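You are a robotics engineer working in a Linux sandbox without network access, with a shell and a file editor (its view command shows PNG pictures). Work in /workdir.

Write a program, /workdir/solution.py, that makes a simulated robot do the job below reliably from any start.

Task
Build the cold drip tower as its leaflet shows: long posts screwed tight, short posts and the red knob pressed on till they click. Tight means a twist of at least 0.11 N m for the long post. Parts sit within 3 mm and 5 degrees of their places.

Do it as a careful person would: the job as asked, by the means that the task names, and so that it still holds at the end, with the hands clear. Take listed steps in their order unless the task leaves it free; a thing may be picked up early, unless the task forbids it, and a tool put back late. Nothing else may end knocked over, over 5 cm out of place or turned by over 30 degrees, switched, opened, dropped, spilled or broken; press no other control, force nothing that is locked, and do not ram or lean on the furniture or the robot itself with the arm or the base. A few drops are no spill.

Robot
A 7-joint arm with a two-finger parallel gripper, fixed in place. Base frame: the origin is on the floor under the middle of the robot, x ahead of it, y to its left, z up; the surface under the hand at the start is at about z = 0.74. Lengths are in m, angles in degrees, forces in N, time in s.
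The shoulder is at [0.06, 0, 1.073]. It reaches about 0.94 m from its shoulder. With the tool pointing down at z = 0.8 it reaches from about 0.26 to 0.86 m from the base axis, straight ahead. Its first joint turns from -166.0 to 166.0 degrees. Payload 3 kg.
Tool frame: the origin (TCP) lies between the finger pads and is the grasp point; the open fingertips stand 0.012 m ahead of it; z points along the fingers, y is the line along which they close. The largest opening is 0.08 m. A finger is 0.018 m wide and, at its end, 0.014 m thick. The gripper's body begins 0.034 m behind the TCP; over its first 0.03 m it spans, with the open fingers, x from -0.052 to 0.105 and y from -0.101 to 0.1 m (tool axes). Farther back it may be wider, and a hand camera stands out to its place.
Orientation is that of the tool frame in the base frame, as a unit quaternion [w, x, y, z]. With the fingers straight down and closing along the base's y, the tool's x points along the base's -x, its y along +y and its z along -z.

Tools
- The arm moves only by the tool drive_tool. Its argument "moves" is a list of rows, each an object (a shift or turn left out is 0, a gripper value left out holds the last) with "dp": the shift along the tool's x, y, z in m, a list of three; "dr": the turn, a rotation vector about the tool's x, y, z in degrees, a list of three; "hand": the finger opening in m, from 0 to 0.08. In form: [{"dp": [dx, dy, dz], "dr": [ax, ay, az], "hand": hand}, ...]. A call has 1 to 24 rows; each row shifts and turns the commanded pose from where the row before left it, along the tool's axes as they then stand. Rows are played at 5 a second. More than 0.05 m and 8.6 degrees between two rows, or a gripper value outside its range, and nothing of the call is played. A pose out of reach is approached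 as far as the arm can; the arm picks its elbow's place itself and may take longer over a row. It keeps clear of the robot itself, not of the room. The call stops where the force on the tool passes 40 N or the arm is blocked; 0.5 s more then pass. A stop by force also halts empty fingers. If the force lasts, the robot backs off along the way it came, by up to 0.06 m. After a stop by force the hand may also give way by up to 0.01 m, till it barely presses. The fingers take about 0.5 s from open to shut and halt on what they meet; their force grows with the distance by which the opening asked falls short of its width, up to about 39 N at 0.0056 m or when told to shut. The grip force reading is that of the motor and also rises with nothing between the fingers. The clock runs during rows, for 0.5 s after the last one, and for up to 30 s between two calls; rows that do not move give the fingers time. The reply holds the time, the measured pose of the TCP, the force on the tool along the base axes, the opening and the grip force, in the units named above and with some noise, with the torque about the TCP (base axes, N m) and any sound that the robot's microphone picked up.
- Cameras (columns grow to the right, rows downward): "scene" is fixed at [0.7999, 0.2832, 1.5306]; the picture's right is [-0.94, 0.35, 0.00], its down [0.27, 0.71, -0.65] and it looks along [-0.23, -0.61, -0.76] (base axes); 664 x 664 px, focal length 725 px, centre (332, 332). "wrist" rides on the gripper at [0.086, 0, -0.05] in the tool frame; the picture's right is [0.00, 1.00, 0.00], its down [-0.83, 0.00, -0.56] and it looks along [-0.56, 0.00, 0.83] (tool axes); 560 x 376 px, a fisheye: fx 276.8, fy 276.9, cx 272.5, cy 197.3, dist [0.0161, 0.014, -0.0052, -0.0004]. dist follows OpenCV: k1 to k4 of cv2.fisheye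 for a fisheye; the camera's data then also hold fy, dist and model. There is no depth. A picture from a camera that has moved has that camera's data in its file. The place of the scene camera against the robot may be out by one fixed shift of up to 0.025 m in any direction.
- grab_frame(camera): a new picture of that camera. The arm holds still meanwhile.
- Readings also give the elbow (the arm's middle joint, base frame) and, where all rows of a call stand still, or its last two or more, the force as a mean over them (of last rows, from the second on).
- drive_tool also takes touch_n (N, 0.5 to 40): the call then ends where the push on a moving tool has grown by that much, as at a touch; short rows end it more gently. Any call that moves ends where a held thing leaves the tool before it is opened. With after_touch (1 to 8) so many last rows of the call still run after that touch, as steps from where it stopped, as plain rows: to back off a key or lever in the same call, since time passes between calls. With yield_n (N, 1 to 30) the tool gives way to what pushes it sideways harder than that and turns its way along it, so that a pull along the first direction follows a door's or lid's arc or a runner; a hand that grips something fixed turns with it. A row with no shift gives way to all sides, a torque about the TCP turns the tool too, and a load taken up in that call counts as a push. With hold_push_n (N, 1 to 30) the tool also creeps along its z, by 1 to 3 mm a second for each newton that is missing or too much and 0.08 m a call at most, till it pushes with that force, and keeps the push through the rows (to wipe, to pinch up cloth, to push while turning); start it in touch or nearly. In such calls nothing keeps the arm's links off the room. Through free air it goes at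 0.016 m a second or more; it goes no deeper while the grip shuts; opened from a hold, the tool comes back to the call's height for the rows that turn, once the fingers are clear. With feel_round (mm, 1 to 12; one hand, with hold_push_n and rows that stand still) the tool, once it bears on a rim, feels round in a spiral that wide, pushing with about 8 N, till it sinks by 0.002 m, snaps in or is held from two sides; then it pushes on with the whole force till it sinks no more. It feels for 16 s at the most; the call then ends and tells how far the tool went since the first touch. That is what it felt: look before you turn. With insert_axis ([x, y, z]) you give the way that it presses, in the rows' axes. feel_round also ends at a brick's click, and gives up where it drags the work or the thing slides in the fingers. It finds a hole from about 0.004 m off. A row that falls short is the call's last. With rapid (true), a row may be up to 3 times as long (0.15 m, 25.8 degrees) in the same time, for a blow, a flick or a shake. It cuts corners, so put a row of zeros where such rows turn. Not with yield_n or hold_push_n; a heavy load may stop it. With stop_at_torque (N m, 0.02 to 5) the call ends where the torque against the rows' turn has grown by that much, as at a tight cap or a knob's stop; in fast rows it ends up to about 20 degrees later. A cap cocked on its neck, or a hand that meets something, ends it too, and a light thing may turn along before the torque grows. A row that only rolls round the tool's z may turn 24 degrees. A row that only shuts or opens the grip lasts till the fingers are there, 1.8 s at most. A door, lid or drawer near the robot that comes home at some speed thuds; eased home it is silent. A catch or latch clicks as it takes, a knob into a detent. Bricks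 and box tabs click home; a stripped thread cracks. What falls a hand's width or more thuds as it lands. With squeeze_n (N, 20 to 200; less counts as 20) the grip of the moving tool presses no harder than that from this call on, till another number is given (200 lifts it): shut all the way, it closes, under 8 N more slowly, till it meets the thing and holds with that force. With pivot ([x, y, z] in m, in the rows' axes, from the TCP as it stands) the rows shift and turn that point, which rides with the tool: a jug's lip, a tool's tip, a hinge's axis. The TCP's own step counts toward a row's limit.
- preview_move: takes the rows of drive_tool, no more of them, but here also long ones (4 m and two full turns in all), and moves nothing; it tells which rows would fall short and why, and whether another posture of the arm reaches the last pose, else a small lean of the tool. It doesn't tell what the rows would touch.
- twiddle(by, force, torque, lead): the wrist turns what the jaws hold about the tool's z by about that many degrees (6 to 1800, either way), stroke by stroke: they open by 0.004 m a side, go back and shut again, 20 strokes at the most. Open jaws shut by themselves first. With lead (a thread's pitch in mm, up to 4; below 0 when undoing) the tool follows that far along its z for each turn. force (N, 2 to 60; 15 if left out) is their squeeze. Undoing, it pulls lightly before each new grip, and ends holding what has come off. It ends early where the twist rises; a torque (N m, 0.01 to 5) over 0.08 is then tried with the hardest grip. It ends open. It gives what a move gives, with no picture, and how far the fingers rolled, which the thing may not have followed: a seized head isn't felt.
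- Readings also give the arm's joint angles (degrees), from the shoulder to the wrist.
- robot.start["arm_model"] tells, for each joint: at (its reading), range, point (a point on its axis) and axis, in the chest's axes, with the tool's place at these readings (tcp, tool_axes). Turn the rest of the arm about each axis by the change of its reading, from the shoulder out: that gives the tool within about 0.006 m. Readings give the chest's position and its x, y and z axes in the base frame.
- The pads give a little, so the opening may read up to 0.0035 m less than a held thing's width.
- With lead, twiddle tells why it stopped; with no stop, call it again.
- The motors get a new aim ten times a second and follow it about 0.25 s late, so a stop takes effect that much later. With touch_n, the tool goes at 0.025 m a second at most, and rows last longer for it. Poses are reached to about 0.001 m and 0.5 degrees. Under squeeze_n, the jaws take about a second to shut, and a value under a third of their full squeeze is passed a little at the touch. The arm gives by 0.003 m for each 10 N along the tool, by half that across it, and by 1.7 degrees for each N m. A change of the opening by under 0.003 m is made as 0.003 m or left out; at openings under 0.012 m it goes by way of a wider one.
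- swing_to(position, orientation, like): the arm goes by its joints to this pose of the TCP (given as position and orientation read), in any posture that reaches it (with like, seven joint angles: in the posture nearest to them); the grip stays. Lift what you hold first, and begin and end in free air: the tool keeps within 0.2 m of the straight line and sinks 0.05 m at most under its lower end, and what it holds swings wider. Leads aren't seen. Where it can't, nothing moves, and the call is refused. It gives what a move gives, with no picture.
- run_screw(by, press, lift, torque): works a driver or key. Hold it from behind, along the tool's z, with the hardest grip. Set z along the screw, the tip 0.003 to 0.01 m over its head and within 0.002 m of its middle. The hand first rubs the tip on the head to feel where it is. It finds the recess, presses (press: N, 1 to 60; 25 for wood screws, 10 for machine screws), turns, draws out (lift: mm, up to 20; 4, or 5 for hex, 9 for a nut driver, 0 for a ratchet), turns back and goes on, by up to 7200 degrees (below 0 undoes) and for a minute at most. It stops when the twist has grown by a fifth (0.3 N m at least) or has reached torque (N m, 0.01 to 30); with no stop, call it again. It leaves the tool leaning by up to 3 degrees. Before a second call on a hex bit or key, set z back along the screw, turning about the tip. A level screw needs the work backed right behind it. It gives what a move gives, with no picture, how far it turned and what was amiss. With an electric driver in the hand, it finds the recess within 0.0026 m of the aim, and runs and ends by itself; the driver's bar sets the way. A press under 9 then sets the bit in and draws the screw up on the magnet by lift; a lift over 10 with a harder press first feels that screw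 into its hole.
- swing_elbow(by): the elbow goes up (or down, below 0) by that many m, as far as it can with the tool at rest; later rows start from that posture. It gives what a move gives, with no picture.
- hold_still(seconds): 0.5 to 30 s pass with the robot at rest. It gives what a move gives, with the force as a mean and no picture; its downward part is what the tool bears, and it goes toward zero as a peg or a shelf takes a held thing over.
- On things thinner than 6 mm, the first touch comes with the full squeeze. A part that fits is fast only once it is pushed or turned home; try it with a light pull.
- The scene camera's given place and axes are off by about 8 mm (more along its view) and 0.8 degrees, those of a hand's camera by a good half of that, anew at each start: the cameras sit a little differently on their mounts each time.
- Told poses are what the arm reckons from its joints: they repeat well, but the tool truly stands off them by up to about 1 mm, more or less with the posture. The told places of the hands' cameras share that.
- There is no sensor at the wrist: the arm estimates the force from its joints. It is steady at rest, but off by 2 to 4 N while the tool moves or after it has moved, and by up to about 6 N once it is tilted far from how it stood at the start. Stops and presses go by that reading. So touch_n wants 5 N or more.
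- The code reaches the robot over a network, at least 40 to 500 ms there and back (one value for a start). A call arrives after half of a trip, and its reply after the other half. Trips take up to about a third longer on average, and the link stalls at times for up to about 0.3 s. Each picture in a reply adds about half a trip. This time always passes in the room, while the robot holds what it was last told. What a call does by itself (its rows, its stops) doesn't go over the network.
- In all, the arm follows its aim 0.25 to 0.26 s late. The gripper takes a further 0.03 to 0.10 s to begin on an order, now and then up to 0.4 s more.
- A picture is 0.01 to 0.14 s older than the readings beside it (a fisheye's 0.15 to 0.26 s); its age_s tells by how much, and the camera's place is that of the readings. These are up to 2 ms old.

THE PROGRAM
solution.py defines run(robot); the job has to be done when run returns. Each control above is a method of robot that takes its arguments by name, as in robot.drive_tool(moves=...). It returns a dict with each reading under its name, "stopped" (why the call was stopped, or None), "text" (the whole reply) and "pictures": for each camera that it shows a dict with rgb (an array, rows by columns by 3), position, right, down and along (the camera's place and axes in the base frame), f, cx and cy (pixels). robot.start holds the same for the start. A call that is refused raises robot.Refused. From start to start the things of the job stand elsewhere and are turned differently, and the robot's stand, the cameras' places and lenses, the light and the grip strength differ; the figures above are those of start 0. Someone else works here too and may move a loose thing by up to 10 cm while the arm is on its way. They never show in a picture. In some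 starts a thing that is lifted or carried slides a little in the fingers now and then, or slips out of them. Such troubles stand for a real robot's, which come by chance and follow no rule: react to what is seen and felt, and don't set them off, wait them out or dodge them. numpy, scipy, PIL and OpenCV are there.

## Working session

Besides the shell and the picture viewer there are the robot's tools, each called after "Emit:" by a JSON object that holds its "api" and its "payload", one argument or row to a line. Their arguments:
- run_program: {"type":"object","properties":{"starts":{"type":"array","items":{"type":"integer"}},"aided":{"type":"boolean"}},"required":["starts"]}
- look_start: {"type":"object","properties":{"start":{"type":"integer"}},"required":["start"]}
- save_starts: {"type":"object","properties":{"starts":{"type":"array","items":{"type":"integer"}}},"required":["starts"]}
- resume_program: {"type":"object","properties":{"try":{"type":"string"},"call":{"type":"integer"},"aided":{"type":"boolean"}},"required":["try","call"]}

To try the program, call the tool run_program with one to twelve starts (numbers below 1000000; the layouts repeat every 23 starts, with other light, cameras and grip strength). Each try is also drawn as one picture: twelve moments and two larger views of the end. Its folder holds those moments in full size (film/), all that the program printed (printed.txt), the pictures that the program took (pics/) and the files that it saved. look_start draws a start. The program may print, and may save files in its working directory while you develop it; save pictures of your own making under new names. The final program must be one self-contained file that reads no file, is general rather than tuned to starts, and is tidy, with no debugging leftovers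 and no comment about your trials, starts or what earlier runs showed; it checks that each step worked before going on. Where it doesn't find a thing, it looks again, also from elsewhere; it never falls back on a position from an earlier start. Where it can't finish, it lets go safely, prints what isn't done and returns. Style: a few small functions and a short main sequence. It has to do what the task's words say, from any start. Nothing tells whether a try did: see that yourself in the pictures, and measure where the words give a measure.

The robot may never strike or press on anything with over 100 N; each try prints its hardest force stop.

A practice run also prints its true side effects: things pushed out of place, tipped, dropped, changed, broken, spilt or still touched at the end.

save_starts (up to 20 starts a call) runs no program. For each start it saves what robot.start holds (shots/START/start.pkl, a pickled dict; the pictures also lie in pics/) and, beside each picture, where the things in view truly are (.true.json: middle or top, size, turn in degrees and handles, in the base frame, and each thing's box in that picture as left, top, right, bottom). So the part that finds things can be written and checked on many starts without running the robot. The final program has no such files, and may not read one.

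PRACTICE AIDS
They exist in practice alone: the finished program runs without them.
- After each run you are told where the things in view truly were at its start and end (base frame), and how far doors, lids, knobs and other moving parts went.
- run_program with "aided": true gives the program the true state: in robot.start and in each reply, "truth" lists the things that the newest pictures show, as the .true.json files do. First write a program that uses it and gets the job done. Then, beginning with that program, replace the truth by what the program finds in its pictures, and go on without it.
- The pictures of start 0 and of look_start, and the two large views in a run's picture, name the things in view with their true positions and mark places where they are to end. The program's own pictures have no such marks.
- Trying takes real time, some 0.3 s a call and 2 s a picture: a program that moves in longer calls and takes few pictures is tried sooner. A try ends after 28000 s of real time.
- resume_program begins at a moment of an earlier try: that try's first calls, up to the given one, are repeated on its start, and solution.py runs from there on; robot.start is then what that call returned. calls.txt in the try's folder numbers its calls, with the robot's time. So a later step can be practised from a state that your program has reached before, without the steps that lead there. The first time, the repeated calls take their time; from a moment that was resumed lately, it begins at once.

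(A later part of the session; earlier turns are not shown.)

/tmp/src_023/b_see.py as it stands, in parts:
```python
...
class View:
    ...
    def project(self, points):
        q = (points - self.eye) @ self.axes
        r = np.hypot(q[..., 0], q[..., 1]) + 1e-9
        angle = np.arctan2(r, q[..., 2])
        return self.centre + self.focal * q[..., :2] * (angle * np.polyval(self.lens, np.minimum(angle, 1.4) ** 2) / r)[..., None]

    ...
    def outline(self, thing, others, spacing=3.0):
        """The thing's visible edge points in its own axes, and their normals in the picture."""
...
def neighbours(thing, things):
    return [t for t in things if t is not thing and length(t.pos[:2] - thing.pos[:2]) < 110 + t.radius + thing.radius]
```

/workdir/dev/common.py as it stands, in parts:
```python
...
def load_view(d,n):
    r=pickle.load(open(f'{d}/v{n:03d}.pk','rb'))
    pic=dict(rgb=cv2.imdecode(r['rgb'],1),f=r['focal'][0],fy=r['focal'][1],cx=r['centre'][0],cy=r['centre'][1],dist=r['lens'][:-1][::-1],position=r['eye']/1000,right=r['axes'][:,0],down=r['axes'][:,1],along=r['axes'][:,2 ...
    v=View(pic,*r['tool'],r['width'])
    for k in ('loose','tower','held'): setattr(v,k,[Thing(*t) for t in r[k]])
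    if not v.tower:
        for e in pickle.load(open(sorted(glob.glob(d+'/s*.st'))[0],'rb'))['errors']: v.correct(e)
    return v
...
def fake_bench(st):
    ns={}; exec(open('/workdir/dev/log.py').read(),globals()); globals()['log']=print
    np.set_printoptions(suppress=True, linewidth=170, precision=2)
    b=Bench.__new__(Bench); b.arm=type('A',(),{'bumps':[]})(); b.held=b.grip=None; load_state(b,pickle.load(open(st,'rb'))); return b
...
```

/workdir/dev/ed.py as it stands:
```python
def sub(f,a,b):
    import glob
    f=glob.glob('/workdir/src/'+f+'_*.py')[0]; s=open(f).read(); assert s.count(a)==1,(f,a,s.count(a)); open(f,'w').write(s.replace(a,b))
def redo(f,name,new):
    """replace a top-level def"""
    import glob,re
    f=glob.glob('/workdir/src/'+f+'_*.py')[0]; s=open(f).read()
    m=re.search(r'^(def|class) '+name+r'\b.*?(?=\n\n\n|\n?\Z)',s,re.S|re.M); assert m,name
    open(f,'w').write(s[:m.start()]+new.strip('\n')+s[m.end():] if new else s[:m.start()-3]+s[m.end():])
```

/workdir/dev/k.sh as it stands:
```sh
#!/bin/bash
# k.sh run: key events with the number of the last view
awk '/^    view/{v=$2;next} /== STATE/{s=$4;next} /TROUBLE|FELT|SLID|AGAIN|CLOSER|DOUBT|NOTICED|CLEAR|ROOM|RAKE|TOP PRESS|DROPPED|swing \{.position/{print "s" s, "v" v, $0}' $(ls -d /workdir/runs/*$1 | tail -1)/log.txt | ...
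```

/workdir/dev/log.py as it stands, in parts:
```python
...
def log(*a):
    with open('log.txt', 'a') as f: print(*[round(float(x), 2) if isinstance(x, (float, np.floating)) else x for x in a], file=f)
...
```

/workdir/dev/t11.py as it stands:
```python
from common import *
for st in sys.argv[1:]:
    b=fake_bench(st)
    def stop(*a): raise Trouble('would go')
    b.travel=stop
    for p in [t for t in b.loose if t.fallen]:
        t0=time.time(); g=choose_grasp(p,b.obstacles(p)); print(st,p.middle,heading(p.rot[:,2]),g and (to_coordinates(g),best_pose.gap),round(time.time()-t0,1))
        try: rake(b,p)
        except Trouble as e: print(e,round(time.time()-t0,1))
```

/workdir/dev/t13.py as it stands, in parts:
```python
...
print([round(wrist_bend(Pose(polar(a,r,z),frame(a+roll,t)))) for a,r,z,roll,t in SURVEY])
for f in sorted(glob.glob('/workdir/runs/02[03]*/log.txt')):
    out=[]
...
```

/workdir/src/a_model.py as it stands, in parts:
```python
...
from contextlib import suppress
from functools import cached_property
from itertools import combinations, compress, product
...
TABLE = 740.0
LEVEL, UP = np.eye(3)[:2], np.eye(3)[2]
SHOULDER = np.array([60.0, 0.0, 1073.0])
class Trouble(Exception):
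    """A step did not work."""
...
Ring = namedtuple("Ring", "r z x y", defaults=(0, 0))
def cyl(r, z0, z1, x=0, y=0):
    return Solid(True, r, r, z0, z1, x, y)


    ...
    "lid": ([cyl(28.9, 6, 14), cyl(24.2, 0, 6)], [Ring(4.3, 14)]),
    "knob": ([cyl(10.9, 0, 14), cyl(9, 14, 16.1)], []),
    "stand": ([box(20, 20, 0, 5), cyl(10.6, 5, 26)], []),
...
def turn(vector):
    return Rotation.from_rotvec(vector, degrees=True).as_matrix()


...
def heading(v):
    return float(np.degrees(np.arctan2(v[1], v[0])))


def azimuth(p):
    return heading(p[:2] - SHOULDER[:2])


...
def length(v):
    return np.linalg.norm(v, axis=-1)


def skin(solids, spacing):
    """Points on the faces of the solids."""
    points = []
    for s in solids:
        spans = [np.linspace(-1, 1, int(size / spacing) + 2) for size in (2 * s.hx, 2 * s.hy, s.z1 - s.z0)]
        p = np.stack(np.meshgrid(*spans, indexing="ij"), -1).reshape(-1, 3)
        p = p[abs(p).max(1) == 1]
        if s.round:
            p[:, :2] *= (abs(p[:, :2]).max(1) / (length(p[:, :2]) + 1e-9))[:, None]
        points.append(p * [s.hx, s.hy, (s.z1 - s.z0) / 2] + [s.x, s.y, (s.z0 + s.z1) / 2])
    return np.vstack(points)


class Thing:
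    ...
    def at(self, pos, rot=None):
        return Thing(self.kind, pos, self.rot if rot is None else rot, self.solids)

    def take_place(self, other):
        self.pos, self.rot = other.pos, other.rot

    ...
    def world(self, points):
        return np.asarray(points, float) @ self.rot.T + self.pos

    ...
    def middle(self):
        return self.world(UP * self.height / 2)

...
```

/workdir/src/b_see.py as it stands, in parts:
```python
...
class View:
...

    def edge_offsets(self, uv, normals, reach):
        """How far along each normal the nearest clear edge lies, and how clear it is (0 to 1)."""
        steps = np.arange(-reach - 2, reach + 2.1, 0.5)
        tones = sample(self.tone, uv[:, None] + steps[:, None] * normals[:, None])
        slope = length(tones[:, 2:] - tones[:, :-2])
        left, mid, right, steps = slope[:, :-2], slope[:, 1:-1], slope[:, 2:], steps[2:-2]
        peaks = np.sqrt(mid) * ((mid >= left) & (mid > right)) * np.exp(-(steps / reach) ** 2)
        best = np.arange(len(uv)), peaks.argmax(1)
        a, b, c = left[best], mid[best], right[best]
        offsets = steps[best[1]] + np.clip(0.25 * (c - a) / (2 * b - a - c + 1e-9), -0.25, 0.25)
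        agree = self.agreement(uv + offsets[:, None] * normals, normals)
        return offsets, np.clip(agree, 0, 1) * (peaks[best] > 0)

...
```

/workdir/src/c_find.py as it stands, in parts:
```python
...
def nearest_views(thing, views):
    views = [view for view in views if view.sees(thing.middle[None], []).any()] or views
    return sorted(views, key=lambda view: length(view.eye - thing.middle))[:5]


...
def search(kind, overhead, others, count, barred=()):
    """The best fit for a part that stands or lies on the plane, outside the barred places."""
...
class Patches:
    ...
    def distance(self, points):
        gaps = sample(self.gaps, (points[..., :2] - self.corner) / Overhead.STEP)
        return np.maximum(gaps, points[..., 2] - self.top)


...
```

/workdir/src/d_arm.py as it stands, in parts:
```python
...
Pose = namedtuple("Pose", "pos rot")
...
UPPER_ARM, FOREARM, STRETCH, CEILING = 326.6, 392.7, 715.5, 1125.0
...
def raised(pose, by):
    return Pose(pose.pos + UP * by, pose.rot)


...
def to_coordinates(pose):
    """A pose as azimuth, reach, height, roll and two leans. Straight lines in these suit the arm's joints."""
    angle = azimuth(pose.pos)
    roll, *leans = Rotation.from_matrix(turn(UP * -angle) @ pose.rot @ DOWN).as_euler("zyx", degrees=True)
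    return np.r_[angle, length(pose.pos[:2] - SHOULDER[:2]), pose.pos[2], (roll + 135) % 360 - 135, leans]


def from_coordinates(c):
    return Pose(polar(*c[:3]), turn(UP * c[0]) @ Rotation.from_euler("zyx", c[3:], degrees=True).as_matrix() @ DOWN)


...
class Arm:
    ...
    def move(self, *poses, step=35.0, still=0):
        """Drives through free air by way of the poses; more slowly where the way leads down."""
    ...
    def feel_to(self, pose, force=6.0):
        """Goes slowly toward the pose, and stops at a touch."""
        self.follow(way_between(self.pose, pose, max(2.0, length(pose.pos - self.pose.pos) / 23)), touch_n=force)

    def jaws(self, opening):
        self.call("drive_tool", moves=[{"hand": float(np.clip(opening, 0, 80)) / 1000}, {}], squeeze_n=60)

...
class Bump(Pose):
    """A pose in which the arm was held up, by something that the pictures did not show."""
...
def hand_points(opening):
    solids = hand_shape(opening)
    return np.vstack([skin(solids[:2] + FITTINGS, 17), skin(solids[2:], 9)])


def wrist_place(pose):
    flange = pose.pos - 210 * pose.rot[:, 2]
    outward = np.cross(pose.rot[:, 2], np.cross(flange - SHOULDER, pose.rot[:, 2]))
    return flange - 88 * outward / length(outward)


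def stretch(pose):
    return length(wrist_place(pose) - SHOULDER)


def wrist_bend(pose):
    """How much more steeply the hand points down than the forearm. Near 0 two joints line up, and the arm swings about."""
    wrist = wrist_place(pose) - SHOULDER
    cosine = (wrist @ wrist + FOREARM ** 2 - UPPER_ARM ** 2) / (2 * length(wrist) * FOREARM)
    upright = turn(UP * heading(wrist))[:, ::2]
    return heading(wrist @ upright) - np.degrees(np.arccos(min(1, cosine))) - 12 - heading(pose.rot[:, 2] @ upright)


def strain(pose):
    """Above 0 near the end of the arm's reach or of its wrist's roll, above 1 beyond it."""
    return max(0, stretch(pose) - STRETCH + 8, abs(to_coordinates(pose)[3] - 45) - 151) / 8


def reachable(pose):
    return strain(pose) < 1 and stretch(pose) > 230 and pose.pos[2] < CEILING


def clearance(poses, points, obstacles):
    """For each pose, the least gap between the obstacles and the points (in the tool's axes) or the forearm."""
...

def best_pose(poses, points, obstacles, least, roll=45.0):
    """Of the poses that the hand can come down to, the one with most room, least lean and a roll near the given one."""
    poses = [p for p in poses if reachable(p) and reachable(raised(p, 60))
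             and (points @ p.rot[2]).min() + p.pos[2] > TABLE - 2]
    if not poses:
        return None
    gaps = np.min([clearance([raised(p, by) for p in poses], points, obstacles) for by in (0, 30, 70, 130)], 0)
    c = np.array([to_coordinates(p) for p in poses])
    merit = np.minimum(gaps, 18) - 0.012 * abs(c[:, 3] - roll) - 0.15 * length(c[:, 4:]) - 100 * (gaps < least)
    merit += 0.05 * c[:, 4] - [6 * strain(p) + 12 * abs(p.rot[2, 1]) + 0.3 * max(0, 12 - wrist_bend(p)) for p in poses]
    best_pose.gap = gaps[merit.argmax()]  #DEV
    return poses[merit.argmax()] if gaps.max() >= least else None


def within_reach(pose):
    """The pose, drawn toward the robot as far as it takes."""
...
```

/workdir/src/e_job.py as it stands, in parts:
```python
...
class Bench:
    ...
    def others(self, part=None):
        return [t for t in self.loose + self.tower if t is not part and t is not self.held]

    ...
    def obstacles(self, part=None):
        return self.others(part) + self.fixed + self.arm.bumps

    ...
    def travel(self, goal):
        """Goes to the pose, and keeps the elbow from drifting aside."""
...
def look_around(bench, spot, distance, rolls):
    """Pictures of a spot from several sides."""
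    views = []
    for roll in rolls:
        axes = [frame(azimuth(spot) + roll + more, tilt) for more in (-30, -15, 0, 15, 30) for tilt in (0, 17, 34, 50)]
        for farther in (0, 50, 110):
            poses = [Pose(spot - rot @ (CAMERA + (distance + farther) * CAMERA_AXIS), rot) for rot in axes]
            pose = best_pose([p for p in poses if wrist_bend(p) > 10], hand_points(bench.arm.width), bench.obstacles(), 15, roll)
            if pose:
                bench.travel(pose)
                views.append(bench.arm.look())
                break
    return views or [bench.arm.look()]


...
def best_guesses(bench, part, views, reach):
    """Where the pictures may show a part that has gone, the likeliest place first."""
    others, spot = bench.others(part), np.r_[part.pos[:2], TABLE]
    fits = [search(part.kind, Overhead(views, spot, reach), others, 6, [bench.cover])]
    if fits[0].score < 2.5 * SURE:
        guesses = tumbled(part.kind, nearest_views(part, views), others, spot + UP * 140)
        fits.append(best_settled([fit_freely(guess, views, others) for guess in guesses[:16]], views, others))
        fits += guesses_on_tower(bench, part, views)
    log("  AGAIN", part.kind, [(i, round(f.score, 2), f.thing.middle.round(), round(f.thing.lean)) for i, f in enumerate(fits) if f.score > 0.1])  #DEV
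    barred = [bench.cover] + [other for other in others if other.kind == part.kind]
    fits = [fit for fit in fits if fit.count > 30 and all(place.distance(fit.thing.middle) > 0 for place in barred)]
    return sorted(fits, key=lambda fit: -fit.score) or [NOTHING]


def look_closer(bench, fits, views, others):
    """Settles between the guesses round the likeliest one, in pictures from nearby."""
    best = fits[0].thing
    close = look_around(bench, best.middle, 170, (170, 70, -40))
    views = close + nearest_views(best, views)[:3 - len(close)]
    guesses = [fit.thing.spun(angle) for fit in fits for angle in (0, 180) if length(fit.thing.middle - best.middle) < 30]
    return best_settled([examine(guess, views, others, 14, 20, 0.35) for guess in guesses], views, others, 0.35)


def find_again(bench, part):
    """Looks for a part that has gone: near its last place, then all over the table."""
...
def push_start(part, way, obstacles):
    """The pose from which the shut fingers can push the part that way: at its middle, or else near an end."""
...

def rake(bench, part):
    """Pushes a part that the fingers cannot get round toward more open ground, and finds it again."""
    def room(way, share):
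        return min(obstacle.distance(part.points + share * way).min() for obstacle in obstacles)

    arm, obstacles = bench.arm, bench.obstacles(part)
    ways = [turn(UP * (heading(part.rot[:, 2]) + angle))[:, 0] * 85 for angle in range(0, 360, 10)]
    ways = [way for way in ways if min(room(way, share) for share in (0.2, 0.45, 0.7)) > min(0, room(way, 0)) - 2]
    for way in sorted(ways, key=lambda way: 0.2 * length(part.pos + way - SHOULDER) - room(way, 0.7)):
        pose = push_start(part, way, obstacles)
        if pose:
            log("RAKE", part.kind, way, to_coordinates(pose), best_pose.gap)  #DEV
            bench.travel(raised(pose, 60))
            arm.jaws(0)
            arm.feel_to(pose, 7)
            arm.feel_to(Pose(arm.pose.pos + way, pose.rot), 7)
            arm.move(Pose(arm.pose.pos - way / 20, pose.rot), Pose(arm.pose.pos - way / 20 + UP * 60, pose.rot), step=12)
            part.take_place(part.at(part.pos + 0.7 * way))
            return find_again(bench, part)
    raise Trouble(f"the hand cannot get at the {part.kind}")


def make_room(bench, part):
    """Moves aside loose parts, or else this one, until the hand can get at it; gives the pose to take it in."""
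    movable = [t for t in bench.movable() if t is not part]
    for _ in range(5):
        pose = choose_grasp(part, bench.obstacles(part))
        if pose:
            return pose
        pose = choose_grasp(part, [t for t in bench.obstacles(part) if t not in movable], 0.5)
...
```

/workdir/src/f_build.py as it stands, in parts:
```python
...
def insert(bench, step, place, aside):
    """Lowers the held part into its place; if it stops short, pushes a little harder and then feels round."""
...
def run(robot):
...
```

```bash
cd /workdir; dev/k.sh 026_start15 220 | tail -40; grep -n "forearm" runs/026_start15/full.txt | cut -c1-300; cat dev/common.py
```

```text
s687 v188 CLOSER 0.75 [ 917.2 -252.1 742.4] 90
s687 v188 RAKE rod [36.2 76.9 0. ] [-19.9 873.7 757.3 180. -54. -0. ] 1.88
s687 v189 AGAIN rod [(0, 0.71, ([ 918, -252, 742]), 90)]
s687 v190 CLOSER 0.67 [ 917.4 -252.5 742.4] 90
s687 v190 RAKE rod [36.4 76.8 0. ] [-19.9 873.9 757.3 180. -54. -0. ] 1.68
s687 v191 AGAIN rod [(0, 0.73, ([ 918, -252, 742]), 90)]
s687 v192 CLOSER 0.74 [ 917.4 -252. 742.4] 90
s687 v192 TROUBLE the hand cannot get at the rod
s739 v192 RAKE rod [36.3 76.9 0. ] [-19.9 873.8 757.3 180. -54. -0. ] 1.93
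s739 v193 AGAIN rod [(0, 0.72, ([ 918, -252, 742]), 90)]
s739 v194 CLOSER 0.71 [ 917.4 -252. 742.4] 90
s739 v194 RAKE rod [36.2 76.9 0. ] [-19.9 873.9 757.3 180. -54. -0. ] 1.88
s739 v195 AGAIN rod [(0, 0.74, ([ 918, -252, 742]), 90)]
s739 v196 CLOSER 0.74 [ 917.5 -252.2 742.4] 90
s739 v196 RAKE rod [36.3 76.9 0. ] [-19.9 873.9 757.3 180. -54. -0. ] 1.8
s739 v197 AGAIN rod [(0, 0.74, ([ 918, -252, 742]), 90)]
s739 v198 CLOSER 0.73 [ 917.4 -252. 742.4] 90
s739 v198 RAKE rod [36.3 76.9 0. ] [-19.9 873.9 757.3 180. -54. -0. ] 1.91
s739 v199 AGAIN rod [(0, 0.7, ([ 918, -252, 742]), 90)]
s739 v200 CLOSER 0.7 [ 917.6 -252.2 742.4] 90
s739 v200 RAKE rod [36.3 76.9 0. ] [-19.9 874.1 757.3 180. -54. -0. ] 1.77
s739 v201 AGAIN rod [(0, 0.72, ([ 918, -252, 742]), 90)]
s739 v202 CLOSER 0.74 [ 917.5 -251.9 742.4] 90
s739 v202 TROUBLE the hand cannot get at the rod
s791 v202 RAKE rod [36.3 76.9 0. ] [-19.9 873.9 757.3 180. -54. -0. ] 1.97
s791 v203 AGAIN rod [(0, 0.72, ([ 918, -252, 742]), 90)]
s791 v204 CLOSER 0.73 [ 917.3 -251.9 742.4] 90
s791 v204 RAKE rod [36.2 76.9 0. ] [-19.9 873.8 757.3 180. -54. -0. ] 1.96
s791 v205 AGAIN rod [(0, 0.72, ([ 918, -252, 742]), 90)]
s791 v206 CLOSER 0.73 [ 917.4 -252. 742.4] 90
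s791 v206 RAKE rod [36.4 76.8 0. ] [-19.9 873.8 757.3 180. -54. 0. ] 1.95
s791 v207 AGAIN rod [(0, 0.73, ([ 918, -252, 742]), 90)]
s791 v208 CLOSER 0.73 [ 917.6 -251.8 742.4] 90
s791 v208 RAKE rod [36.2 76.9 0. ] [-19.8 873.9 757.3 180. -54. 0. ] 2.01
s791 v209 AGAIN rod [(0, 0.7, ([ 918, -252, 742]), 90)]
s791 v210 CLOSER 0.7 [ 917.4 -252. 742.4] 90
s791 v210 RAKE rod [36.3 76.9 0. ] [-19.9 873.8 757.3 180. -54. -0. ] 1.9
s791 v211 AGAIN rod [(0, 0.73, ([ 918, -252, 742]), 90)]
s791 v212 CLOSER 0.7 [ 917.5 -251.9 742.4] 90
s791 v212 TROUBLE the hand cannot get at the rod
5770:the forearm leant on something, up to 33 N
5774:stopped in row 23: the arm was blocked (forearm on something outside); the commanded pose is now the measured one
5786:the forearm leant on something, up to 13 N
5802:the forearm leant on something, up to 10 N
5892:the forearm leant on something, up to 14 N
5908:the forearm leant on something, up to 15 N
5924:the forearm leant on something, up to 9 N
6014:the forearm leant on something, up to 17 N
6030:the forearm leant on something, up to 13 N
6046:the forearm leant on something, up to 5 N
6136:the forearm leant on something, up to 21 N
6140:stopped in row 22: the arm was blocked (forearm on something outside); the commanded pose is now the measured one
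6152:the forearm leant on something, up to 18 N
6257:the forearm leant on something, up to 15 N
6273:the forearm leant on something, up to 10 N
6407:the forearm leant on something, up to 15 N
6411:stopped in row 22: the arm was blocked (forearm on something outside); the commanded pose is now the measured one
6423:the forearm leant on something, up to 10 N
6527:the forearm leant on something, up to 19 N
6543:the forearm leant on something, up to 11 N
6648:the forearm leant on something, up to 21 N
6652:stopped in row 22: the arm was blocked (forearm on something outside); the commanded pose is now the measured one
6664:the forearm leant on something, up to 13 N
6680:the forearm leant on something, up to 4 N
6916:the forearm leant on something, up to 19 N
6920:stopped in row 23: the arm was blocked (forearm on something outside); the commanded pose is now the measured one
6932:the forearm leant on something, up to 14 N
6948:the forearm leant on something, up to 13 N
7067:the forearm leant on something, up to 18 N
7083:the forearm leant on something, up to 21 N
7188:the forearm leant on something, up to 11 N
7204:the forearm leant on something, up to 11 N
7309:the forearm leant on something, up to 24 N
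7325:the forearm leant on something, up to 15 N
7341:the forearm leant on something, up to 8 N
7431:the forearm leant on something, up to 16 N
7435:stopped in row 22: the arm was blocked (forearm on something outside); the commanded pose is now the measured one
7447:the forearm leant on something, up to 11 N
7552:the forearm leant on something, up to 27 N
7568:the forearm leant on something, up to 13 N
7584:the forearm leant on something, up to 5 N
7703:the forearm leant on something, up to 15 N
7719:the forearm leant on something, up to 9 N
7823:the forearm leant on something, up to 15 N
7942:the forearm leant on something, up to 31 N
7958:the forearm leant on something, up to 18 N
8063:the forearm leant on something, up to 14 N
8079:the forearm leant on something, up to 7 N
8183:the forearm leant on something, up to 16 N
8199:the forearm leant on something, up to 9 N
8332:the forearm leant on something, up to 23 N
8348:the forearm leant on something, up to 22 N
8364:the forearm leant on something, up to 7 N
8454:the forearm leant on something, up to 13 N
8470:the forearm leant on something, up to 9 N
8574:the forearm leant on something, up to 13 N
8590:the forearm leant on something, up to 5 N
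8694:the forearm leant on something, up to 18 N
8698:stopped in row 22: the arm was blocked (forearm on something outside); the commanded pose is now the measured one
8710:the forearm leant on something, up to 14 N
8714:stopped in row 2: the arm was blocked (forearm on something outside); the commanded pose is now the measured one
8815:the forearm leant on something, up to 15 N
8819:stopped in row 22: the arm was blocked (forearm on something outside); the commanded pose is now the measured one
8831:the forearm leant on something, up to 11 N
8847:the forearm leant on something, up to 4 N
import sys, glob, pickle, os, time
import numpy as np, cv2
sys.path.insert(0,'/workdir/dev')
np.set_printoptions(suppress=True, linewidth=170, precision=2)
for f in sorted(glob.glob('/workdir/src/[a-y]_*.py')): exec(compile(open(f).read(), f, 'exec'))
NAMES={'drip tower base':'base','cork coaster':'coaster','glass carafe':'carafe','carafe collar':'collar','amber grounds glass':'amber glass','filter disc':'filter','spreader dish':'spreader','blue water glass':'blue glass','valve rod':'rod','water glass lid':'lid','valve knob':'knob'}
def truth_things(T):
    out=[]
    for t in T:
        k=NAMES.get(t['name'],t['name'])
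        if k in SHAPES: out.append(Thing(k,np.r_[t['centre'][:2],t['foot_top_z'][0]]*1000,turn(UP*t['yaw'])))
    return out
def raw_views(d):
    vs=[]
    for f in sorted(glob.glob(d+'/0*.pkl')):
        r=pickle.load(open(f,'rb'))
        if 'wrist' not in r['pictures']: continue
        l=r['last']; w,x,y,z=l['orientation']
        v=View(r['pictures']['wrist'],np.array(l['position'])*1000,Rotation.from_quat([x,y,z,w]).as_matrix(),l['grip_width']*1000)
        v.truth=truth_things(r.get('truth',[])); n=f.split('/')[-1][4:-4].replace('_',' '); v.name=NAMES.get(n,n); vs.append(v)
    return vs
def old_views(d):
    vs=raw_views(d)
    if not os.path.exists(d+'/cal.npy'):
        import crop; crop.load(d)
    mount=(np.mean([(v.hand.pos-v.eye)@v.axes for v in vs],0),Rotation.from_matrix([v.axes.T@v.hand.rot for v in vs]).mean().as_matrix())
    for v in vs: v.correct(np.load(d+'/cal.npy'))
    return vs
def overlay(v,things,others=(),size=330,focus=None,label='',gain=1.0):
    if focus is None: x0,y0,w,h=0,0,560,376; s=size/560
    else:
        uv=v.project(focus.world(np.vstack(focus.curves(v.eye,3)))); c=(uv.max(0)+uv.min(0))/2; w=h=min(560,max(40,(uv.max(0)-uv.min(0)).max()*1.25)); x0,y0=c-w/2; s=size/w
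    im=cv2.warpAffine(v.rgb[:,:,::-1].copy(),np.array([[s,0,-x0*s],[0,s,-y0*s]],float),(size,int(round(h*s))),flags=cv2.INTER_CUBIC)
    im=np.clip(im*gain,0,255).astype('u1')
    for t in things:
        own,n=v.outline(t,[o for o in others if o is not t]) if t.kind!='hand' else (np.vstack(t.curves(v.eye,2)),0)
        for p in (v.project(t.world(own))-[x0,y0])*s: cv2.circle(im,(int(p[0]*16),int(p[1]*16)),10,(0,255,0) if t.kind!='collar' else (255,0,255),-1,cv2.LINE_AA,4)
    cv2.putText(im,label,(3,12),0,.42,(0,0,255),1)
    return im
def sheet(tiles,cols,path='/tmp/a.jpg'):
    h=max(t.shape[0] for t in tiles); tiles=[cv2.copyMakeBorder(t,0,h-t.shape[0],0,0,0) for t in tiles]
    while len(tiles)%cols: tiles.append(tiles[0]*0)
    cv2.imwrite(path,np.vstack([np.hstack(tiles[i:i+cols]) for i in range(0,len(tiles),cols)]))
def dims(kind,obs):
    """obs: list of (thing, view, others). Regress radius/height corrections per curve."""
    t=obs[0][0]; labels=[f'ring r{r.r} z{r.z}' for r in t.rings]; cen=[(r.x,r.y,True) for r in t.rings]
    for s in t.solids:
        if s.round: labels+=[f'circ r{s.hx} z{s.z0}',f'circ r{s.hx} z{s.z1}',f'side r{s.hx}',f'side r{s.hx}']; cen+=[(s.x,s.y,True)]*4
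        else: labels+=[f'sq {s.hx} z{s.z0}']*4+[f'sq {s.hx} z{s.z1}']*4; cen+=[(s.x,s.y,False)]*8
    cen=np.array(cen,float); rows={}
    for t,v,others in obs:
        own,n=v.outline(t,others,1.5)
        if not len(own): continue
        ids=v.ids; uv=v.project(t.world(own)); off,cl=v.edge_offsets(uv,n,3)
        rad=own[:,:2]-cen[ids,:2]; sq=np.sign(rad)*(abs(rad)>=abs(rad).max(1)[:,None]); rad=np.where(cen[ids,2:]>0,rad/length(rad)[:,None],sq)
        J=[((v.project(t.world(own+d*.1))-uv)*n).sum(1)*10 for d in (np.c_[rad,rad[:,0]*0],UP,np.c_[np.sign(cen[ids,:2]),rad[:,0]*0])]
        for i,r in zip(ids,np.c_[J[0],J[1],J[2],off,cl]): rows.setdefault(labels[i],[]).append(r)
    for l,r in rows.items():
        r=np.array(r); x=np.zeros(3)
        if len(r)<12: continue
        for it in range(15):
            w=r[:,4]/(1+((r[:,3]-r[:,:3]@x)/max(.4,2-it*.3))**2); x=np.linalg.solve(r[:,:3].T*w@r[:,:3]+np.eye(3)*.5,r[:,:3].T@(w*r[:,3]))
        print(f'   {kind:12s} {l:18s} n={len(r):5d} dr={x[0]:5.2f} dz={x[1]:5.2f} dpos={x[2]:5.2f} support={np.mean(r[:,4]*np.exp(-(r[:,3]-r[:,:3]@x)**2)):.2f}')
def all_truth(vs):
    T=[]
    for v in vs[::-1]:
        for t in v.truth:
            if not any(length(t.pos-u.pos)<3 or (t.kind==u.kind and 'post' not in t.kind) for u in T): T.append(t)
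    return T
def surveyed(d):
    vs=[v for v in raw_views(d) if v.name=='survey']; pairs=match_features(vs); e=error_from_features(vs,pairs)
    for v in vs: v.correct(e); del v.open_area
    return vs,pairs
def load_view(d,n):
    r=pickle.load(open(f'{d}/v{n:03d}.pk','rb'))
    pic=dict(rgb=cv2.imdecode(r['rgb'],1),f=r['focal'][0],fy=r['focal'][1],cx=r['centre'][0],cy=r['centre'][1],dist=r['lens'][:-1][::-1],position=r['eye']/1000,right=r['axes'][:,0],down=r['axes'][:,1],along=r['axes'][:,2])
    v=View(pic,*r['tool'],r['width'])
    for k in ('loose','tower','held'): setattr(v,k,[Thing(*t) for t in r[k]])
    if not v.tower:
        for e in pickle.load(open(sorted(glob.glob(d+'/s*.st'))[0],'rb'))['errors']: v.correct(e)
    return v
def rundir(a): return sorted(glob.glob(f'/workdir/runs/*{a}'))[-1]
def fake_bench(st):
    ns={}; exec(open('/workdir/dev/log.py').read(),globals()); globals()['log']=print
    np.set_printoptions(suppress=True, linewidth=170, precision=2)
    b=Bench.__new__(Bench); b.arm=type('A',(),{'bumps':[]})(); b.held=b.grip=None; load_state(b,pickle.load(open(st,'rb'))); return b
def releaf(b,d):
    vs=[load_view(d,i) for i in range(9)]; pairs=match_features(vs); points,miss,sound=intersect(vs,pairs,np.zeros(6))
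    P=points[sound & (abs(miss) < 0.6) & (points[:, 2] > TABLE + 15)]; b.fixed[:3]=find_leaflet(P, vs); return P
```

```bash
cd /workdir; echo "--- 'leant' in other runs:"; grep -c "leant" runs/0[12]*/full.txt | grep -v ":0"; echo; sed -n 5758,5790p runs/026_start15/full.txt | cut -c1-200; grep -h "leant" runs/0[12]*/full.txt | sed -E 's/[0-9]+/N/' | sort | uniq -c
```

```text
--- 'leant' in other runs:
runs/017_start18/full.txt:5
runs/020_start1/full.txt:8
runs/026_start15/full.txt:56

chest axes: [[1.0, 0.0, 0.0], [0.0, 1.0, 0.0], [0.0, 0.0, 1.0]]
# 584 drive_tool {'moves': 24, 'touch_n': 7} 
 time_s: 1523.9
position: [0.883, -0.2987, 0.7707]
orientation: [0.079, 0.875, -0.157, 0.45]
wrist_force: [2.4, 3.0, 2.1]
moment: [-0.17, 0.32, -0.31]
grip_width: 0.0
finger_force: 28.8
joint angles: [-22.8, 84.3, -2.3, 47.2, -31.4, -7.0, -148.4]
elbow: [0.3559, -0.1282, 1.022]
joints allow a turn about the tool's z of: [350.0, -80.0]
the forearm leant on something, up to 33 N
chest position: [-0.0003, -0.0, 1.073]
chest axes: [[1.0, 0.0, 0.0002], [0.0, 1.0, -0.0001], [-0.0002, 0.0001, 1.0]]
stops so far: 1
stopped in row 23: the arm was blocked (forearm on something outside); the commanded pose is now the measured one
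# 585 drive_tool {'moves': 24, 'touch_n': 7} 
 time_s: 1525.2
position: [0.8862, -0.2951, 0.7708]
orientation: [0.081, 0.875, -0.158, 0.451]
wrist_force: [1.5, 2.2, 0.6]
moment: [-0.12, 0.24, -0.2]
grip_width: 0.0
finger_force: 28.9
joint angles: [-22.2, 84.8, -2.8, 46.3, -31.0, -6.5, -148.0]
elbow: [0.357, -0.125, 1.0198]
joints allow a turn about the tool's z of: [340.0, -80.0]
the forearm leant on something, up to 13 N
chest position: [-0.0001, -0.0001, 1.073]
chest axes: [[1.0, 0.0, 0.0], [0.0, 1.0, 0.0], [0.0, 0.0, 1.0]]
stops so far: 2
stopped in row 4: the arm was blocked; the commanded pose is now the measured one
     69 the forearm leant on something, up to N N
```

```bash
cd /workdir/dev && cat > t15.py <<'E'
from common import *
b=fake_bench('/workdir/runs/026_start15/s461.st')
for t in b.tower[:1]+b.tower[-2:]+b.loose: print(t.kind,t.pos,azimuth(t.pos),length(t.pos[:2]-SHOULDER[:2]))
p=from_coordinates(np.array([-19.9,873.7,757.3,180,-54,0]))
print(wrist_place(p),azimuth(wrist_place(p)),stretch(p))
for o in b.obstacles(): 
    g=clearance([p],hand_points(0),[o])[0]
    if g<60: print(getattr(o,'kind','clutter'),g)
E
python t15.py
```

```text
base [709.02  45.24 739.97] 3.9874593974837036 650.5942742759044
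small shelf [709.04  45.22 940.97] 3.985556594524818 650.6110854859222
blue glass [709.04  45.22 934.97] 3.985613393189279 650.6105836483674
lid [499.53 -66.89 740.  ] -8.653028356525274 444.5944877090248
knob [528.46 110.76 740.  ] 13.302215348427007 481.37906678012274
rod [ 785.22 -172.31  744.26] -13.365151464070976 745.4086124903836
stand [ 692.42 -293.11  740.  ] -24.866455288166858 697.0397777543833
[ 673.14 -221.96  809.54] -19.900000000000002 703.2926059459214
rod 36.5379951183167
stand 1.6789084356595652
large shelf 58.584376651218605
```

```bash
cd /workdir/dev && cat > t16.py <<'E'
from common import *
import re
rows=[]
for f in sorted(glob.glob('/workdir/runs/0*/full.txt')):
    for blk in open(f).read().split('\n# ')[1:]:
        g=lambda k:eval((re.search(k+r': (.*)',blk) or [0,'None'])[1])
        p,o,j=g('\nposition'),g('\norientation'),g('joint angles')
        if p is None: continue
        pose=Pose(np.array(p)*1000,Rotation.from_quat(o[1:]+o[:1]).as_matrix())
        rows.append((wrist_place(pose)[2],f.split('/')[-2],blk.split()[0],'leant' in blk,np.round(to_coordinates(pose)),j[4]))
rows.sort(key=lambda r:r[0]); seen=Counter()
for r in rows:
    k=(r[1],r[3]); seen[k]+=1
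    if seen[k]<=(2 if r[3] else 1) and (r[0]<880 or r[3]): print(round(r[0]),*r[1:])
print(max((r for r in rows if r[3] and '026' in r[1]),key=lambda r:r[0]))
E
python t16.py
```

```text
818 026_start15 678 True [-20. 876. 768. 180. -55.  -0.] -24.0
819 026_start15 679 True [-20. 877. 768. 179. -54.  -1.] -23.8
826 026_start15 753 False [-14. 887. 770. 170. -53.  -8.] -43.7
862 018_start1 376 False [ 37. 891. 788. 180. -48.   0.] -23.0
864 023_start1 395 False [ 37. 891. 788. 180. -48.   0.] -27.6
865 020_start20 435 False [ -3. 875. 760. 190. -40.   6.] -8.0
869 018_start20 410 False [ -3. 874. 759. 199. -39.  13.] -17.2
869 020_start12 69 False [ 44. 876. 758. 161. -38. -12.] -52.6
869 020_start105 231 False [ 45. 876. 758. 199. -38.  12.] -14.2
870 023_start12 68 False [ 44. 876. 760. 161. -39. -12.] -51.4
870 017_start7 52 False [ 36. 883. 760. 161. -39. -12.] -38.6
870 017_start12 67 False [ 44. 876. 759. 161. -38. -13.] -52.2
870 019_start22 118 False [-30. 489. 814. 175. -53.   0.] -164.0
873 017_start20 196 False [ 41. 891. 788. 158. -46. -16.] -59.7
875 019_start3 135 False [ 52. 640. 784. -97. -20.  71.] 82.2
878 026_start11 388 False [ 13. 634. 786. -93.  -7.  73.] 75.0
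878 026_start14 594 False [ 33. 716. 786.  90.   1. -73.] -44.8
969 020_start1 380 True [ -5. 422. 817.  14.  70. -16.] 20.9
969 020_start1 387 True [ -5. 429. 823.  14.  72. -13.] 22.5
1392 017_start18 181 True [ -13.  586. 1182.  -66.    0.   -1.] 0.7
1392 017_start18 182 True [ -13.  587. 1182.  -66.    0.   -1.] 0.7
(np.float64(884.3577315136937), '026_start15', '796', True, array([-20., 875., 832., 180., -54.,  -1.]), -47.9)
```

```bash
cd /workdir && cp -r src /tmp/src_026 && python - <<'E'
import sys; sys.path.insert(0,'dev')
from ed import *
sub('a','''        spans = [np.linspace(-1, 1, int(size / spacing) + 2) for size in (2 * s.hx, 2 * s.hy, s.z1 - s.z0)]
''','''        counts = [max(3, int(size / spacing) + 2) for size in (2 * s.hx, 2 * s.hy)] + [int((s.z1 - s.z0) / spacing) + 2]
        spans = [np.linspace(-1, 1, count) for count in counts]
''')
sub('a','''    "knob": ([cyl(10.9, 0, 14), cyl(9, 14, 16.1)], []),''','''    "knob": ([cyl(10.9, 0, 14), cyl(9, 14, 16.1)], [Ring(3.6, 0)]),''')
sub('d','''    return strain(pose) < 1 and stretch(pose) > 230 and pose.pos[2] < CEILING
''','''    return strain(pose) < 1 and stretch(pose) > 230 and pose.pos[2] < CEILING and wrist_place(pose)[2] > TABLE + 108
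''')
sub('d','''def best_pose(poses, points, obstacles, least, roll=45.0):''','''def best_pose(poses, points, obstacles, least, roll=45.0, headroom=60):''')
sub('d','''reachable(raised(p, 60))
''','''reachable(raised(p, headroom))
''')
sub('e','''            pose = best_pose([p for p in poses if wrist_bend(p) > 10], hand_points(bench.arm.width), bench.obstacles(), 15, roll)
''','''            poses = [raised(p, min(0, CEILING - 5 - p.pos[2])) for p in poses if wrist_bend(p) > 10]
            pose = best_pose(poses, hand_points(bench.arm.width), bench.obstacles(), 15, roll, 0)
''')
redo('e','rake','''
def rake(bench, part):
    """Pushes a part that the fingers cannot get round toward open ground in easy reach, and finds it again."""
    def room(way, share):
        return min(obstacle.distance(part.points + share * way).min() for obstacle in obstacles)

    def remoteness(way):
        return max(0, abs(length((part.middle + way - SHOULDER)[:2]) - 570) - 130)

    arm, obstacles = bench.arm, bench.obstacles(part)
    ways = [turn(UP * (heading(part.rot[:, 2]) + angle))[:, 0] * 85 for angle in range(0, 360, 10)]
    ways = [way for way in ways if min(room(way, share) for share in (0.2, 0.45, 0.7)) > min(0, room(way, 0)) - 2]
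    for way in sorted(ways, key=lambda way: remoteness(way) - min(50, room(way, 0.7))):
        pose = push_start(part, way, obstacles)
        if pose:
            log("RAKE", part.kind, way, to_coordinates(pose), best_pose.gap)  #DEV
            bench.travel(raised(pose, 60))
            arm.jaws(0)
            arm.feel_to(pose, 7)
            if length(arm.pose.pos - pose.pos) < 8:
                arm.feel_to(Pose(arm.pose.pos + way, pose.rot), 7)
                arm.move(Pose(arm.pose.pos - way / 20, pose.rot))
            else:
                arm.bumps.append(Bump(*pose))
            arm.move(within_reach(raised(arm.pose, 60)), step=12)
            part.take_place(part.at(part.pos + 0.7 * way))
            return find_again(bench, part)
    raise Trouble(f"the hand cannot get at the {part.kind}")
''')
sub('b','''    def edge_offsets(self, uv, normals, reach):''','''    def without(self, things):
        """The same view, with the edges that the things account for faded."""
        view, kept = copy(self), np.ones(self.rgb.shape[:2], np.float32)
        for thing in things:
            own, _ = self.outline(thing, neighbours(thing, things), 1.5)
            columns, rows = self.project(thing.world(own)).round().astype(int).T
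            kept[rows, columns] = 0.2
        view.flow = self.flow * cv2.erode(kept, np.ones((3, 3)))[..., None]
        return view

    def edge_offsets(self, uv, normals, reach):''')
sub('a','from functools import','from copy import copy\nfrom functools import')
sub('e','''    others, spot = bench.others(part), np.r_[part.pos[:2], TABLE]
''','''    others, spot = bench.others(part), np.r_[part.pos[:2], TABLE]
    views = [view.without(others) for view in views]
''')
sub('e','''    views = close + nearest_views(best, views)[:3 - len(close)]
''','''    views = [view.without(others) for view in close + nearest_views(best, views)[:3 - len(close)]]
''')
E
cd dev; python t11.py ../runs/026_start15/s461.st; for r in 026_start11 026_start14 026_start17 026_start19; do echo == $r; ./k.sh $r 170 | head -24; done
```

```text
../runs/026_start15/s461.st [ 770.78 -139.88  744.57] 113.99647158231292 (array([-12.12, 733.44, 755.35, 125.05,   9.35,  13.04]), np.float64(42.84915587395328)) 0.3
RAKE rod [-81.71  23.43   0.  ] [-11.39 755.26 757.5   45.72  -8.44   8.56] 10.39108803772291
would go 1.5
== 026_start11
s65 v25 SLID 0.18 0.22 0.23 [ 0.3 -0.3 1.5]
s285 v85 SLID 0.4 0.41 0.41 [ 0.1 -0.1 -0.9]
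s324 v94 DROPPED small shelf 74
s324 v97 AGAIN small shelf [(0, 0.12, ([865, 223, 745]), 0), (1, 0.54, ([632, 146, 793]), 94), (2, 0.5, ([602, 184, 761]), 18), (3, 0.15, ([648, 201, 882]), 0)]
s324 v100 CLOSER 0.32 [639.4 143. 789.3] 101
s356 v102 TROUBLE the fingers did not shut on the small shelf
s365 v104 TROUBLE the fingers did not shut on the small shelf
s374 v106 TROUBLE the fingers did not shut on the small shelf
s383 v108 TROUBLE the fingers did not shut on the small shelf
s392 v110 TROUBLE the fingers did not shut on the small shelf
s401 v112 TROUBLE the fingers did not shut on the small shelf
== 026_start14
s v #5 t11 swing {'position': [0.5799, -0.2814, 1.09], 'orientation': [-0.002, -0.144, 0.99, 0.002], 'like': [-28.424819298157875, 6, 0, 108, 0, 65, -45]} [ 579.9 -281.5 
s38 v11 CLEAR short post
s38 v16 CLEAR short post
s107 v39 TROUBLE a part has slipped from the fingers
s107 v42 AGAIN collar [(0, 0.64, ([473, 432, 747]), 0)]
s221 v65 TROUBLE a part has slipped from the fingers
s221 v66 SLID 0.19 0.23 0.44 [-1.6 18.5 -8.4]
s221 v70 TOWER AGAIN 0.59 [-0.5 -0.2 -0. ]
s319 v93 TROUBLE a part has slipped from the fingers
s319 v96 AGAIN spreader [(0, 0.67, ([589, 261, 747]), 0)]
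s360 v104 TROUBLE a part has slipped from the fingers
s360 v107 AGAIN short post [(0, 0.76, ([458, -94, 748]), 90)]
s360 v110 CLOSER 0.76 [458.2 -94.1 748.3] 90
s507 v143 DROPPED small shelf 77
s507 v146 AGAIN small shelf [(0, 0.71, ([607, 277, 745]), 0)]
s550 v154 DROPPED blue glass 77
s550 v157 AGAIN blue glass [(0, 0.57, ([671, 402, 770]), 85)]
s550 v160 CLOSER 0.51 [670.4 401.9 770.1] 85
s580 v161 NOTICED knob 0.0 [143.6 -2.8 -0. ]
s616 v173 DROPPED rod 16
s616 v174 AGAIN rod [(0, 0.55, ([600, -69, 742]), 90)]
s616 v183 AGAIN rod [(0, 0.33, ([692, 518, 742]), 90), (1, 0.46, ([ 528, -39, 1040]), 41), (2, 0.56, ([708, 122, 803]), 0), (3, 0.13, ([604, 32, 918]), 0), (4, 0.13, ([65
s658 v183 TROUBLE the hand cannot get at the rod
s660 v183 TROUBLE the hand cannot get at the rod
== 026_start17
s v #5 t11 swing {'position': [0.6264, -0.1629, 1.0907], 'orientation': [0.001, -0.248, 0.969, -0.002], 'like': [-16.045549238142957, 6, 0, 108, 0, 65, -45]} [ 625.9 -163
s37 v11 CLEAR small shelf
s37 v15 SLID 0.27 0.34 0.66 [-1.1 -0.9 -0.4]
s74 v25 SLID 0.22 0.27 0.31 [ 0. -0.4 1.5]
s128 v39 TROUBLE a part has slipped from the fingers
s128 v42 AGAIN long post [(0, 0.56, ([800, 29, 799]), 0)]
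s276 v80 TROUBLE a part has slipped from the fingers
s276 v83 AGAIN amber glass [(0, 0.42, ([528, 144, 768]), 0), (1, 0.43, ([528, 144, 768]), 1), (2, 0.27, ([631, 115, 764]), 106)]
s276 v86 CLOSER 0.56 [528.1 142.8 767.8] 1
s448 v129 DROPPED small shelf 4
s448 v132 AGAIN small shelf [(0, 0.27, ([913, 137, 743]), 17), (1, 0.64, ([677, 164, 946]), 0), (2, 0.11, ([625, 149, 767]), 0), (3, 0.21, ([653, 144, 882]), 0), (4, 0.13
s477 v136 DROPPED blue glass 1
s477 v139 AGAIN blue glass [(0, 0.23, ([893, 186, 760]), 101), (1, 0.16, ([680, 164, 974]), 58), (4, 0.16, ([677, 162, 980]), 90), (6, 0.46, ([677, 163, 964]), 1)]
s477 v142 CLOSER 0.75 [678.6 164. 947.3] 4
s544 v155 DROPPED rod 44
s544 v156 AGAIN rod [(0, 0.17, ([887, 111, 782]), 0), (1, 0.72, ([536, 22, 875]), 137), (3, 0.37, ([718, 213, 918]), 0), (4, 0.32, ([687, 123, 992]), 0)]
s544 v158 CLOSER 0.7 [686.9 126.3 987.2] 1
s585 v166 DROPPED lid 1
s585 v167 AGAIN lid [(0, 0.36, ([738, 307, 747]), 0), (5, 0.21, ([ 677, 155, 1017]), 0), (6, 0.72, ([677, 164, 991]), 8)]
s585 v169 CLOSER 0.66 [677. 163.7 991.9] 2
s612 v173 DROPPED knob 17
s612 v174 AGAIN knob [(5, 0.41, ([ 658, 165, 1018]), 0), (6, 0.17, ([ 663, 162, 1024]), 22)]
s612 v175 CLOSER 0.67 [ 660.3 170.1 1003.6] 176
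s631 v178 TROUBLE the hand cannot bring the knob to its place
== 026_start19
s386 v114 DROPPED small shelf 57
s386 v117 AGAIN small shelf [(0, 0.22, ([578, 142, 743]), 6), (1, 0.47, ([569, 91, 819]), 103), (2, 0.51, ([576, 126, 762]), 10), (3, 0.36, ([582, 114, 877]), 10)]
s386 v119 CLOSER 0.65 [576.7 119.4 755.8] 18
s415 v119 TROUBLE the hand cannot get at the small shelf
s417 v119 TROUBLE the hand cannot get at the small shelf
s419 v119 TROUBLE the hand cannot get at the small shelf
s421 v119 TROUBLE the hand cannot get at the small shelf
s423 v119 TROUBLE the hand cannot get at the small shelf
s425 v119 TROUBLE the hand cannot get at the small shelf
```

```bash
cd /workdir/dev && cat > epall.py <<'E'
"""epall.py shard nshards runs...: replay all first-level find_again episodes"""
from common import *
import common,re
eps=[]
for d in sys.argv[3:]:
    L=open(d+'/log.txt').read().splitlines(); run=[]
    for i,l in enumerate(L):
        if l.startswith('    view'): run.append(int(l.split()[1]))
        elif l.startswith('  AGAIN'):
            kind=re.match(r'  AGAIN ([a-z ]+) \[',l)[1]
            fits=eval(l[l.index('['):].replace('array','np.array')); 
            f=max(fits,key=lambda f:f[1]) if fits else None
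            eps.append(dict(d=d,kind=kind,far=run,close=[],old=f and (f[1],f[2],f[3]))); run=[]
        elif l.startswith('  CLOSER'):
            m=re.match(r'  CLOSER (\S+) \[(.*)\] (\d+)',l); eps[-1].update(close=run,old=(float(m[1]),np.array(m[2].split(),float),int(m[3]))); run=[]
        elif not re.match(r'    #\d+ t\d+ swing',l): run=[]
eps=[e for e in eps if 1<len(e['far'])<=3 and not ('026_start15' in e['d'] and e['far'][0]>150)]
only=os.environ.get('ONLY')
if only: eps=[e for e in eps if re.search(only,f"{e['d']} {e['kind']} {e['far'][0]}")]
for e in eps[int(sys.argv[1])::int(sys.argv[2])]:
    d=e['d']; b=fake_bench(sorted(glob.glob(d+'/s*.st'))[0]); vs=[load_view(d,i) for i in e['far']]
    if not os.environ.get('V'): common.log=lambda *a:0
    b.loose,b.tower=vs[0].loose,vs[0].tower; part=max((t for t in b.loose if t.kind==e['kind']),key=lambda t:t.pos[2]); t0=time.time()
    fit,*_=fits=best_guesses(b,part,vs,220); s0=fit.score
    if e['close'] and fit.thing and length(fit.thing.middle-e['old'][1])<45:
        views=[load_view(d,i) for i in e['close']]; common.look_around=lambda *a:views
        fit=look_closer(b,fits,vs,b.others(part))
    o=e['old']; same=fit.thing is not None and o and length(fit.thing.middle-o[1])<4 and abs(fit.thing.lean-o[2])<8
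    print(d.split('/')[-1],e['kind'],e['far'][0],'old',o and o[0],'new %.2f %.2f'%(s0,fit.score),'' if same else f'DIFF {o and o[1].round()} {o and o[2]} -> {fit.thing and fit.thing.middle.round()} {fit.thing and round(fit.thing.lean)}',flush=True)
E
export OMP_NUM_THREADS=1 OPENBLAS_NUM_THREADS=1; (python epall.py 0 2 ../runs/02[2-6]* > /tmp/e0.txt 2>&1 &  python epall.py 1 2 ../runs/02[2-6]* > /tmp/e1.txt 2>&1; wait); sort /tmp/e0.txt /tmp/e1.txt
```

```text
      ~~~^^^^^^^^^^^^^^^^^^^^^^^^
      ~~~^^^^^^^^^^^^^^^^^^^^^^^^
    f=max(fits,key=lambda f:f[1]) if fits else None
    f=max(fits,key=lambda f:f[1]) if fits else None
  File "/workdir/dev/epall.py", line 12, in <module>
  File "/workdir/dev/epall.py", line 12, in <module>
Traceback (most recent call last):
Traceback (most recent call last):
ValueError: The truth value of an array with more than one element is ambiguous. Use a.any() or a.all()
ValueError: The truth value of an array with more than one element is ambiguous. Use a.any() or a.all()
```

```bash
cd /workdir/dev && sed -i 's/f=max(fits,key=lambda f:f\[1\]) if fits else None/f=max([(0,*f[-3:]) for f in fits],key=lambda f:f[1]) if fits else None/' epall.py; export OMP_NUM_THREADS=1 OPENBLAS_NUM_THREADS=1; (python epall.py 0 2 ../runs/02[2-6]* > /tmp/e0.txt 2>&1 &  python epall.py 1 2 ../runs/02[2-6]* > /tmp/e1.txt 2>&1; wait); sort /tmp/e0.txt /tmp/e1.txt
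```

```text
022_start102 carafe 38 old 0.01 new 0.31 0.31 DIFF [625. 322. 746.] 97 -> [606. 210. 805.] 12
022_start102 carafe 68 old 0.02 new 0.31 0.31 DIFF [611. 317. 767.] 90 -> [606. 210. 805.] 12
022_start102 carafe 98 old 0.01 new 0.30 0.30 DIFF [613. 317. 767.] 90 -> [605. 210. 805.] 13
022_start102 coaster 15 old 0.23 new 0.62 0.60 DIFF [682. 194. 769.] 102 -> [677. 193. 766.] 0
022_start106 carafe 31 old 0.15 new 0.37 0.44 DIFF [637. 108. 806.] 134 -> [632. 109. 806.] 0
022_start106 carafe 61 old 0.14 new 0.37 0.46 DIFF [631. 110. 799.] 166 -> [632. 109. 806.] 0
022_start106 carafe 91 old 0.19 new 0.36 0.47 
022_start106 coaster 20 old 0.71 new 0.59 0.59 
022_start107 carafe 50 old 0.24 new 0.21 0.36 
022_start107 coaster 15 old 0.11 new 0.50 0.27 
022_start107 collar 93 old 0.52 new 0.53 0.45 
022_start107 long post 107 old 0.52 new 0.56 0.54 DIFF [816.   0. 750.] 90 -> [825.  -9. 751.] 90
022_start108 carafe 34 old 0.14 new 0.26 0.41 DIFF [506. 151. 776.] 115 -> [514. 153. 768.] 89
022_start108 coaster 20 old 0.67 new 0.58 0.61 
022_start108 collar 65 old 0.57 new 0.49 0.49 
022_start108 long post 79 old 0.53 new 0.49 0.41 DIFF [806. 146. 751.] 90 -> [807. 134. 752.] 89
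023_start1 small shelf 105 old 0.72 new 0.72 0.72 
023_start12 lid 129 old 0.75 new 0.75 0.75 
023_start12 spreader 25 old 0.58 new 0.58 0.58 
024_start108 amber glass 64 old 0.06 new 0.41 0.41 DIFF [603. 170. 767.] 90 -> [631. 127. 896.] 25
024_start108 amber glass 94 old 0.16 new 0.41 0.41 DIFF [587.  98. 767.] 104 -> [631. 127. 896.] 26
024_start108 filter 120 old 0.61 new 0.61 0.61 
024_start108 large shelf 50 old 0.6 new 0.49 0.56 
024_start108 long post 0 old 0.61 new 0.54 0.61 
024_start108 long post 14 old 0.59 new 0.55 0.55 
024_start108 short post 147 old 0.58 new 0.52 0.52 
024_start108 short post 168 old 0.12 new 0.45 0.39 DIFF [607.  50. 761.] 28 -> [603.  79. 771.] 91
024_start108 spreader 136 old 0.52 new 0.46 0.46 
026_start11 small shelf 95 old 0.32 new 0.13 0.13 DIFF [639. 143. 789.] 101 -> [612. 178. 767.] 0
026_start14 blue glass 155 old 0.51 new 0.57 0.51 
026_start14 collar 40 old 0.64 new 0.64 0.64 
026_start14 short post 105 old 0.76 new 0.76 0.76 
026_start14 small shelf 144 old 0.71 new 0.71 0.71 
026_start14 spreader 94 old 0.67 new 0.67 0.67 
026_start15 blue glass 111 old 0.55 new 0.41 0.43 
026_start15 rod 129 old 0.54 new 0.63 0.59 
026_start15 rod 135 old 0.6 new 0.68 0.63 
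026_start15 rod 141 old 0.74 new 0.66 0.66 DIFF [731.  -0. 782.] 0 -> [ 898. -221.  743.] 90
026_start15 small shelf 100 old 0.65 new 0.58 0.58 
026_start17 amber glass 81 old 0.56 new 0.43 0.56 
026_start17 blue glass 137 old 0.75 new 0.44 0.75 
026_start17 long post 40 old 0.56 new 0.56 0.56 
026_start17 small shelf 130 old 0.64 new 0.52 0.52 
026_start19 small shelf 115 old 0.65 new 0.21 0.21 DIFF [577. 119. 756.] 18 -> [870.  96. 745.] 0
026_start8 blue glass 122 old 0.48 new 0.64 0.43 
026_start8 small shelf 111 old 0.72 new 0.64 0.64 
```

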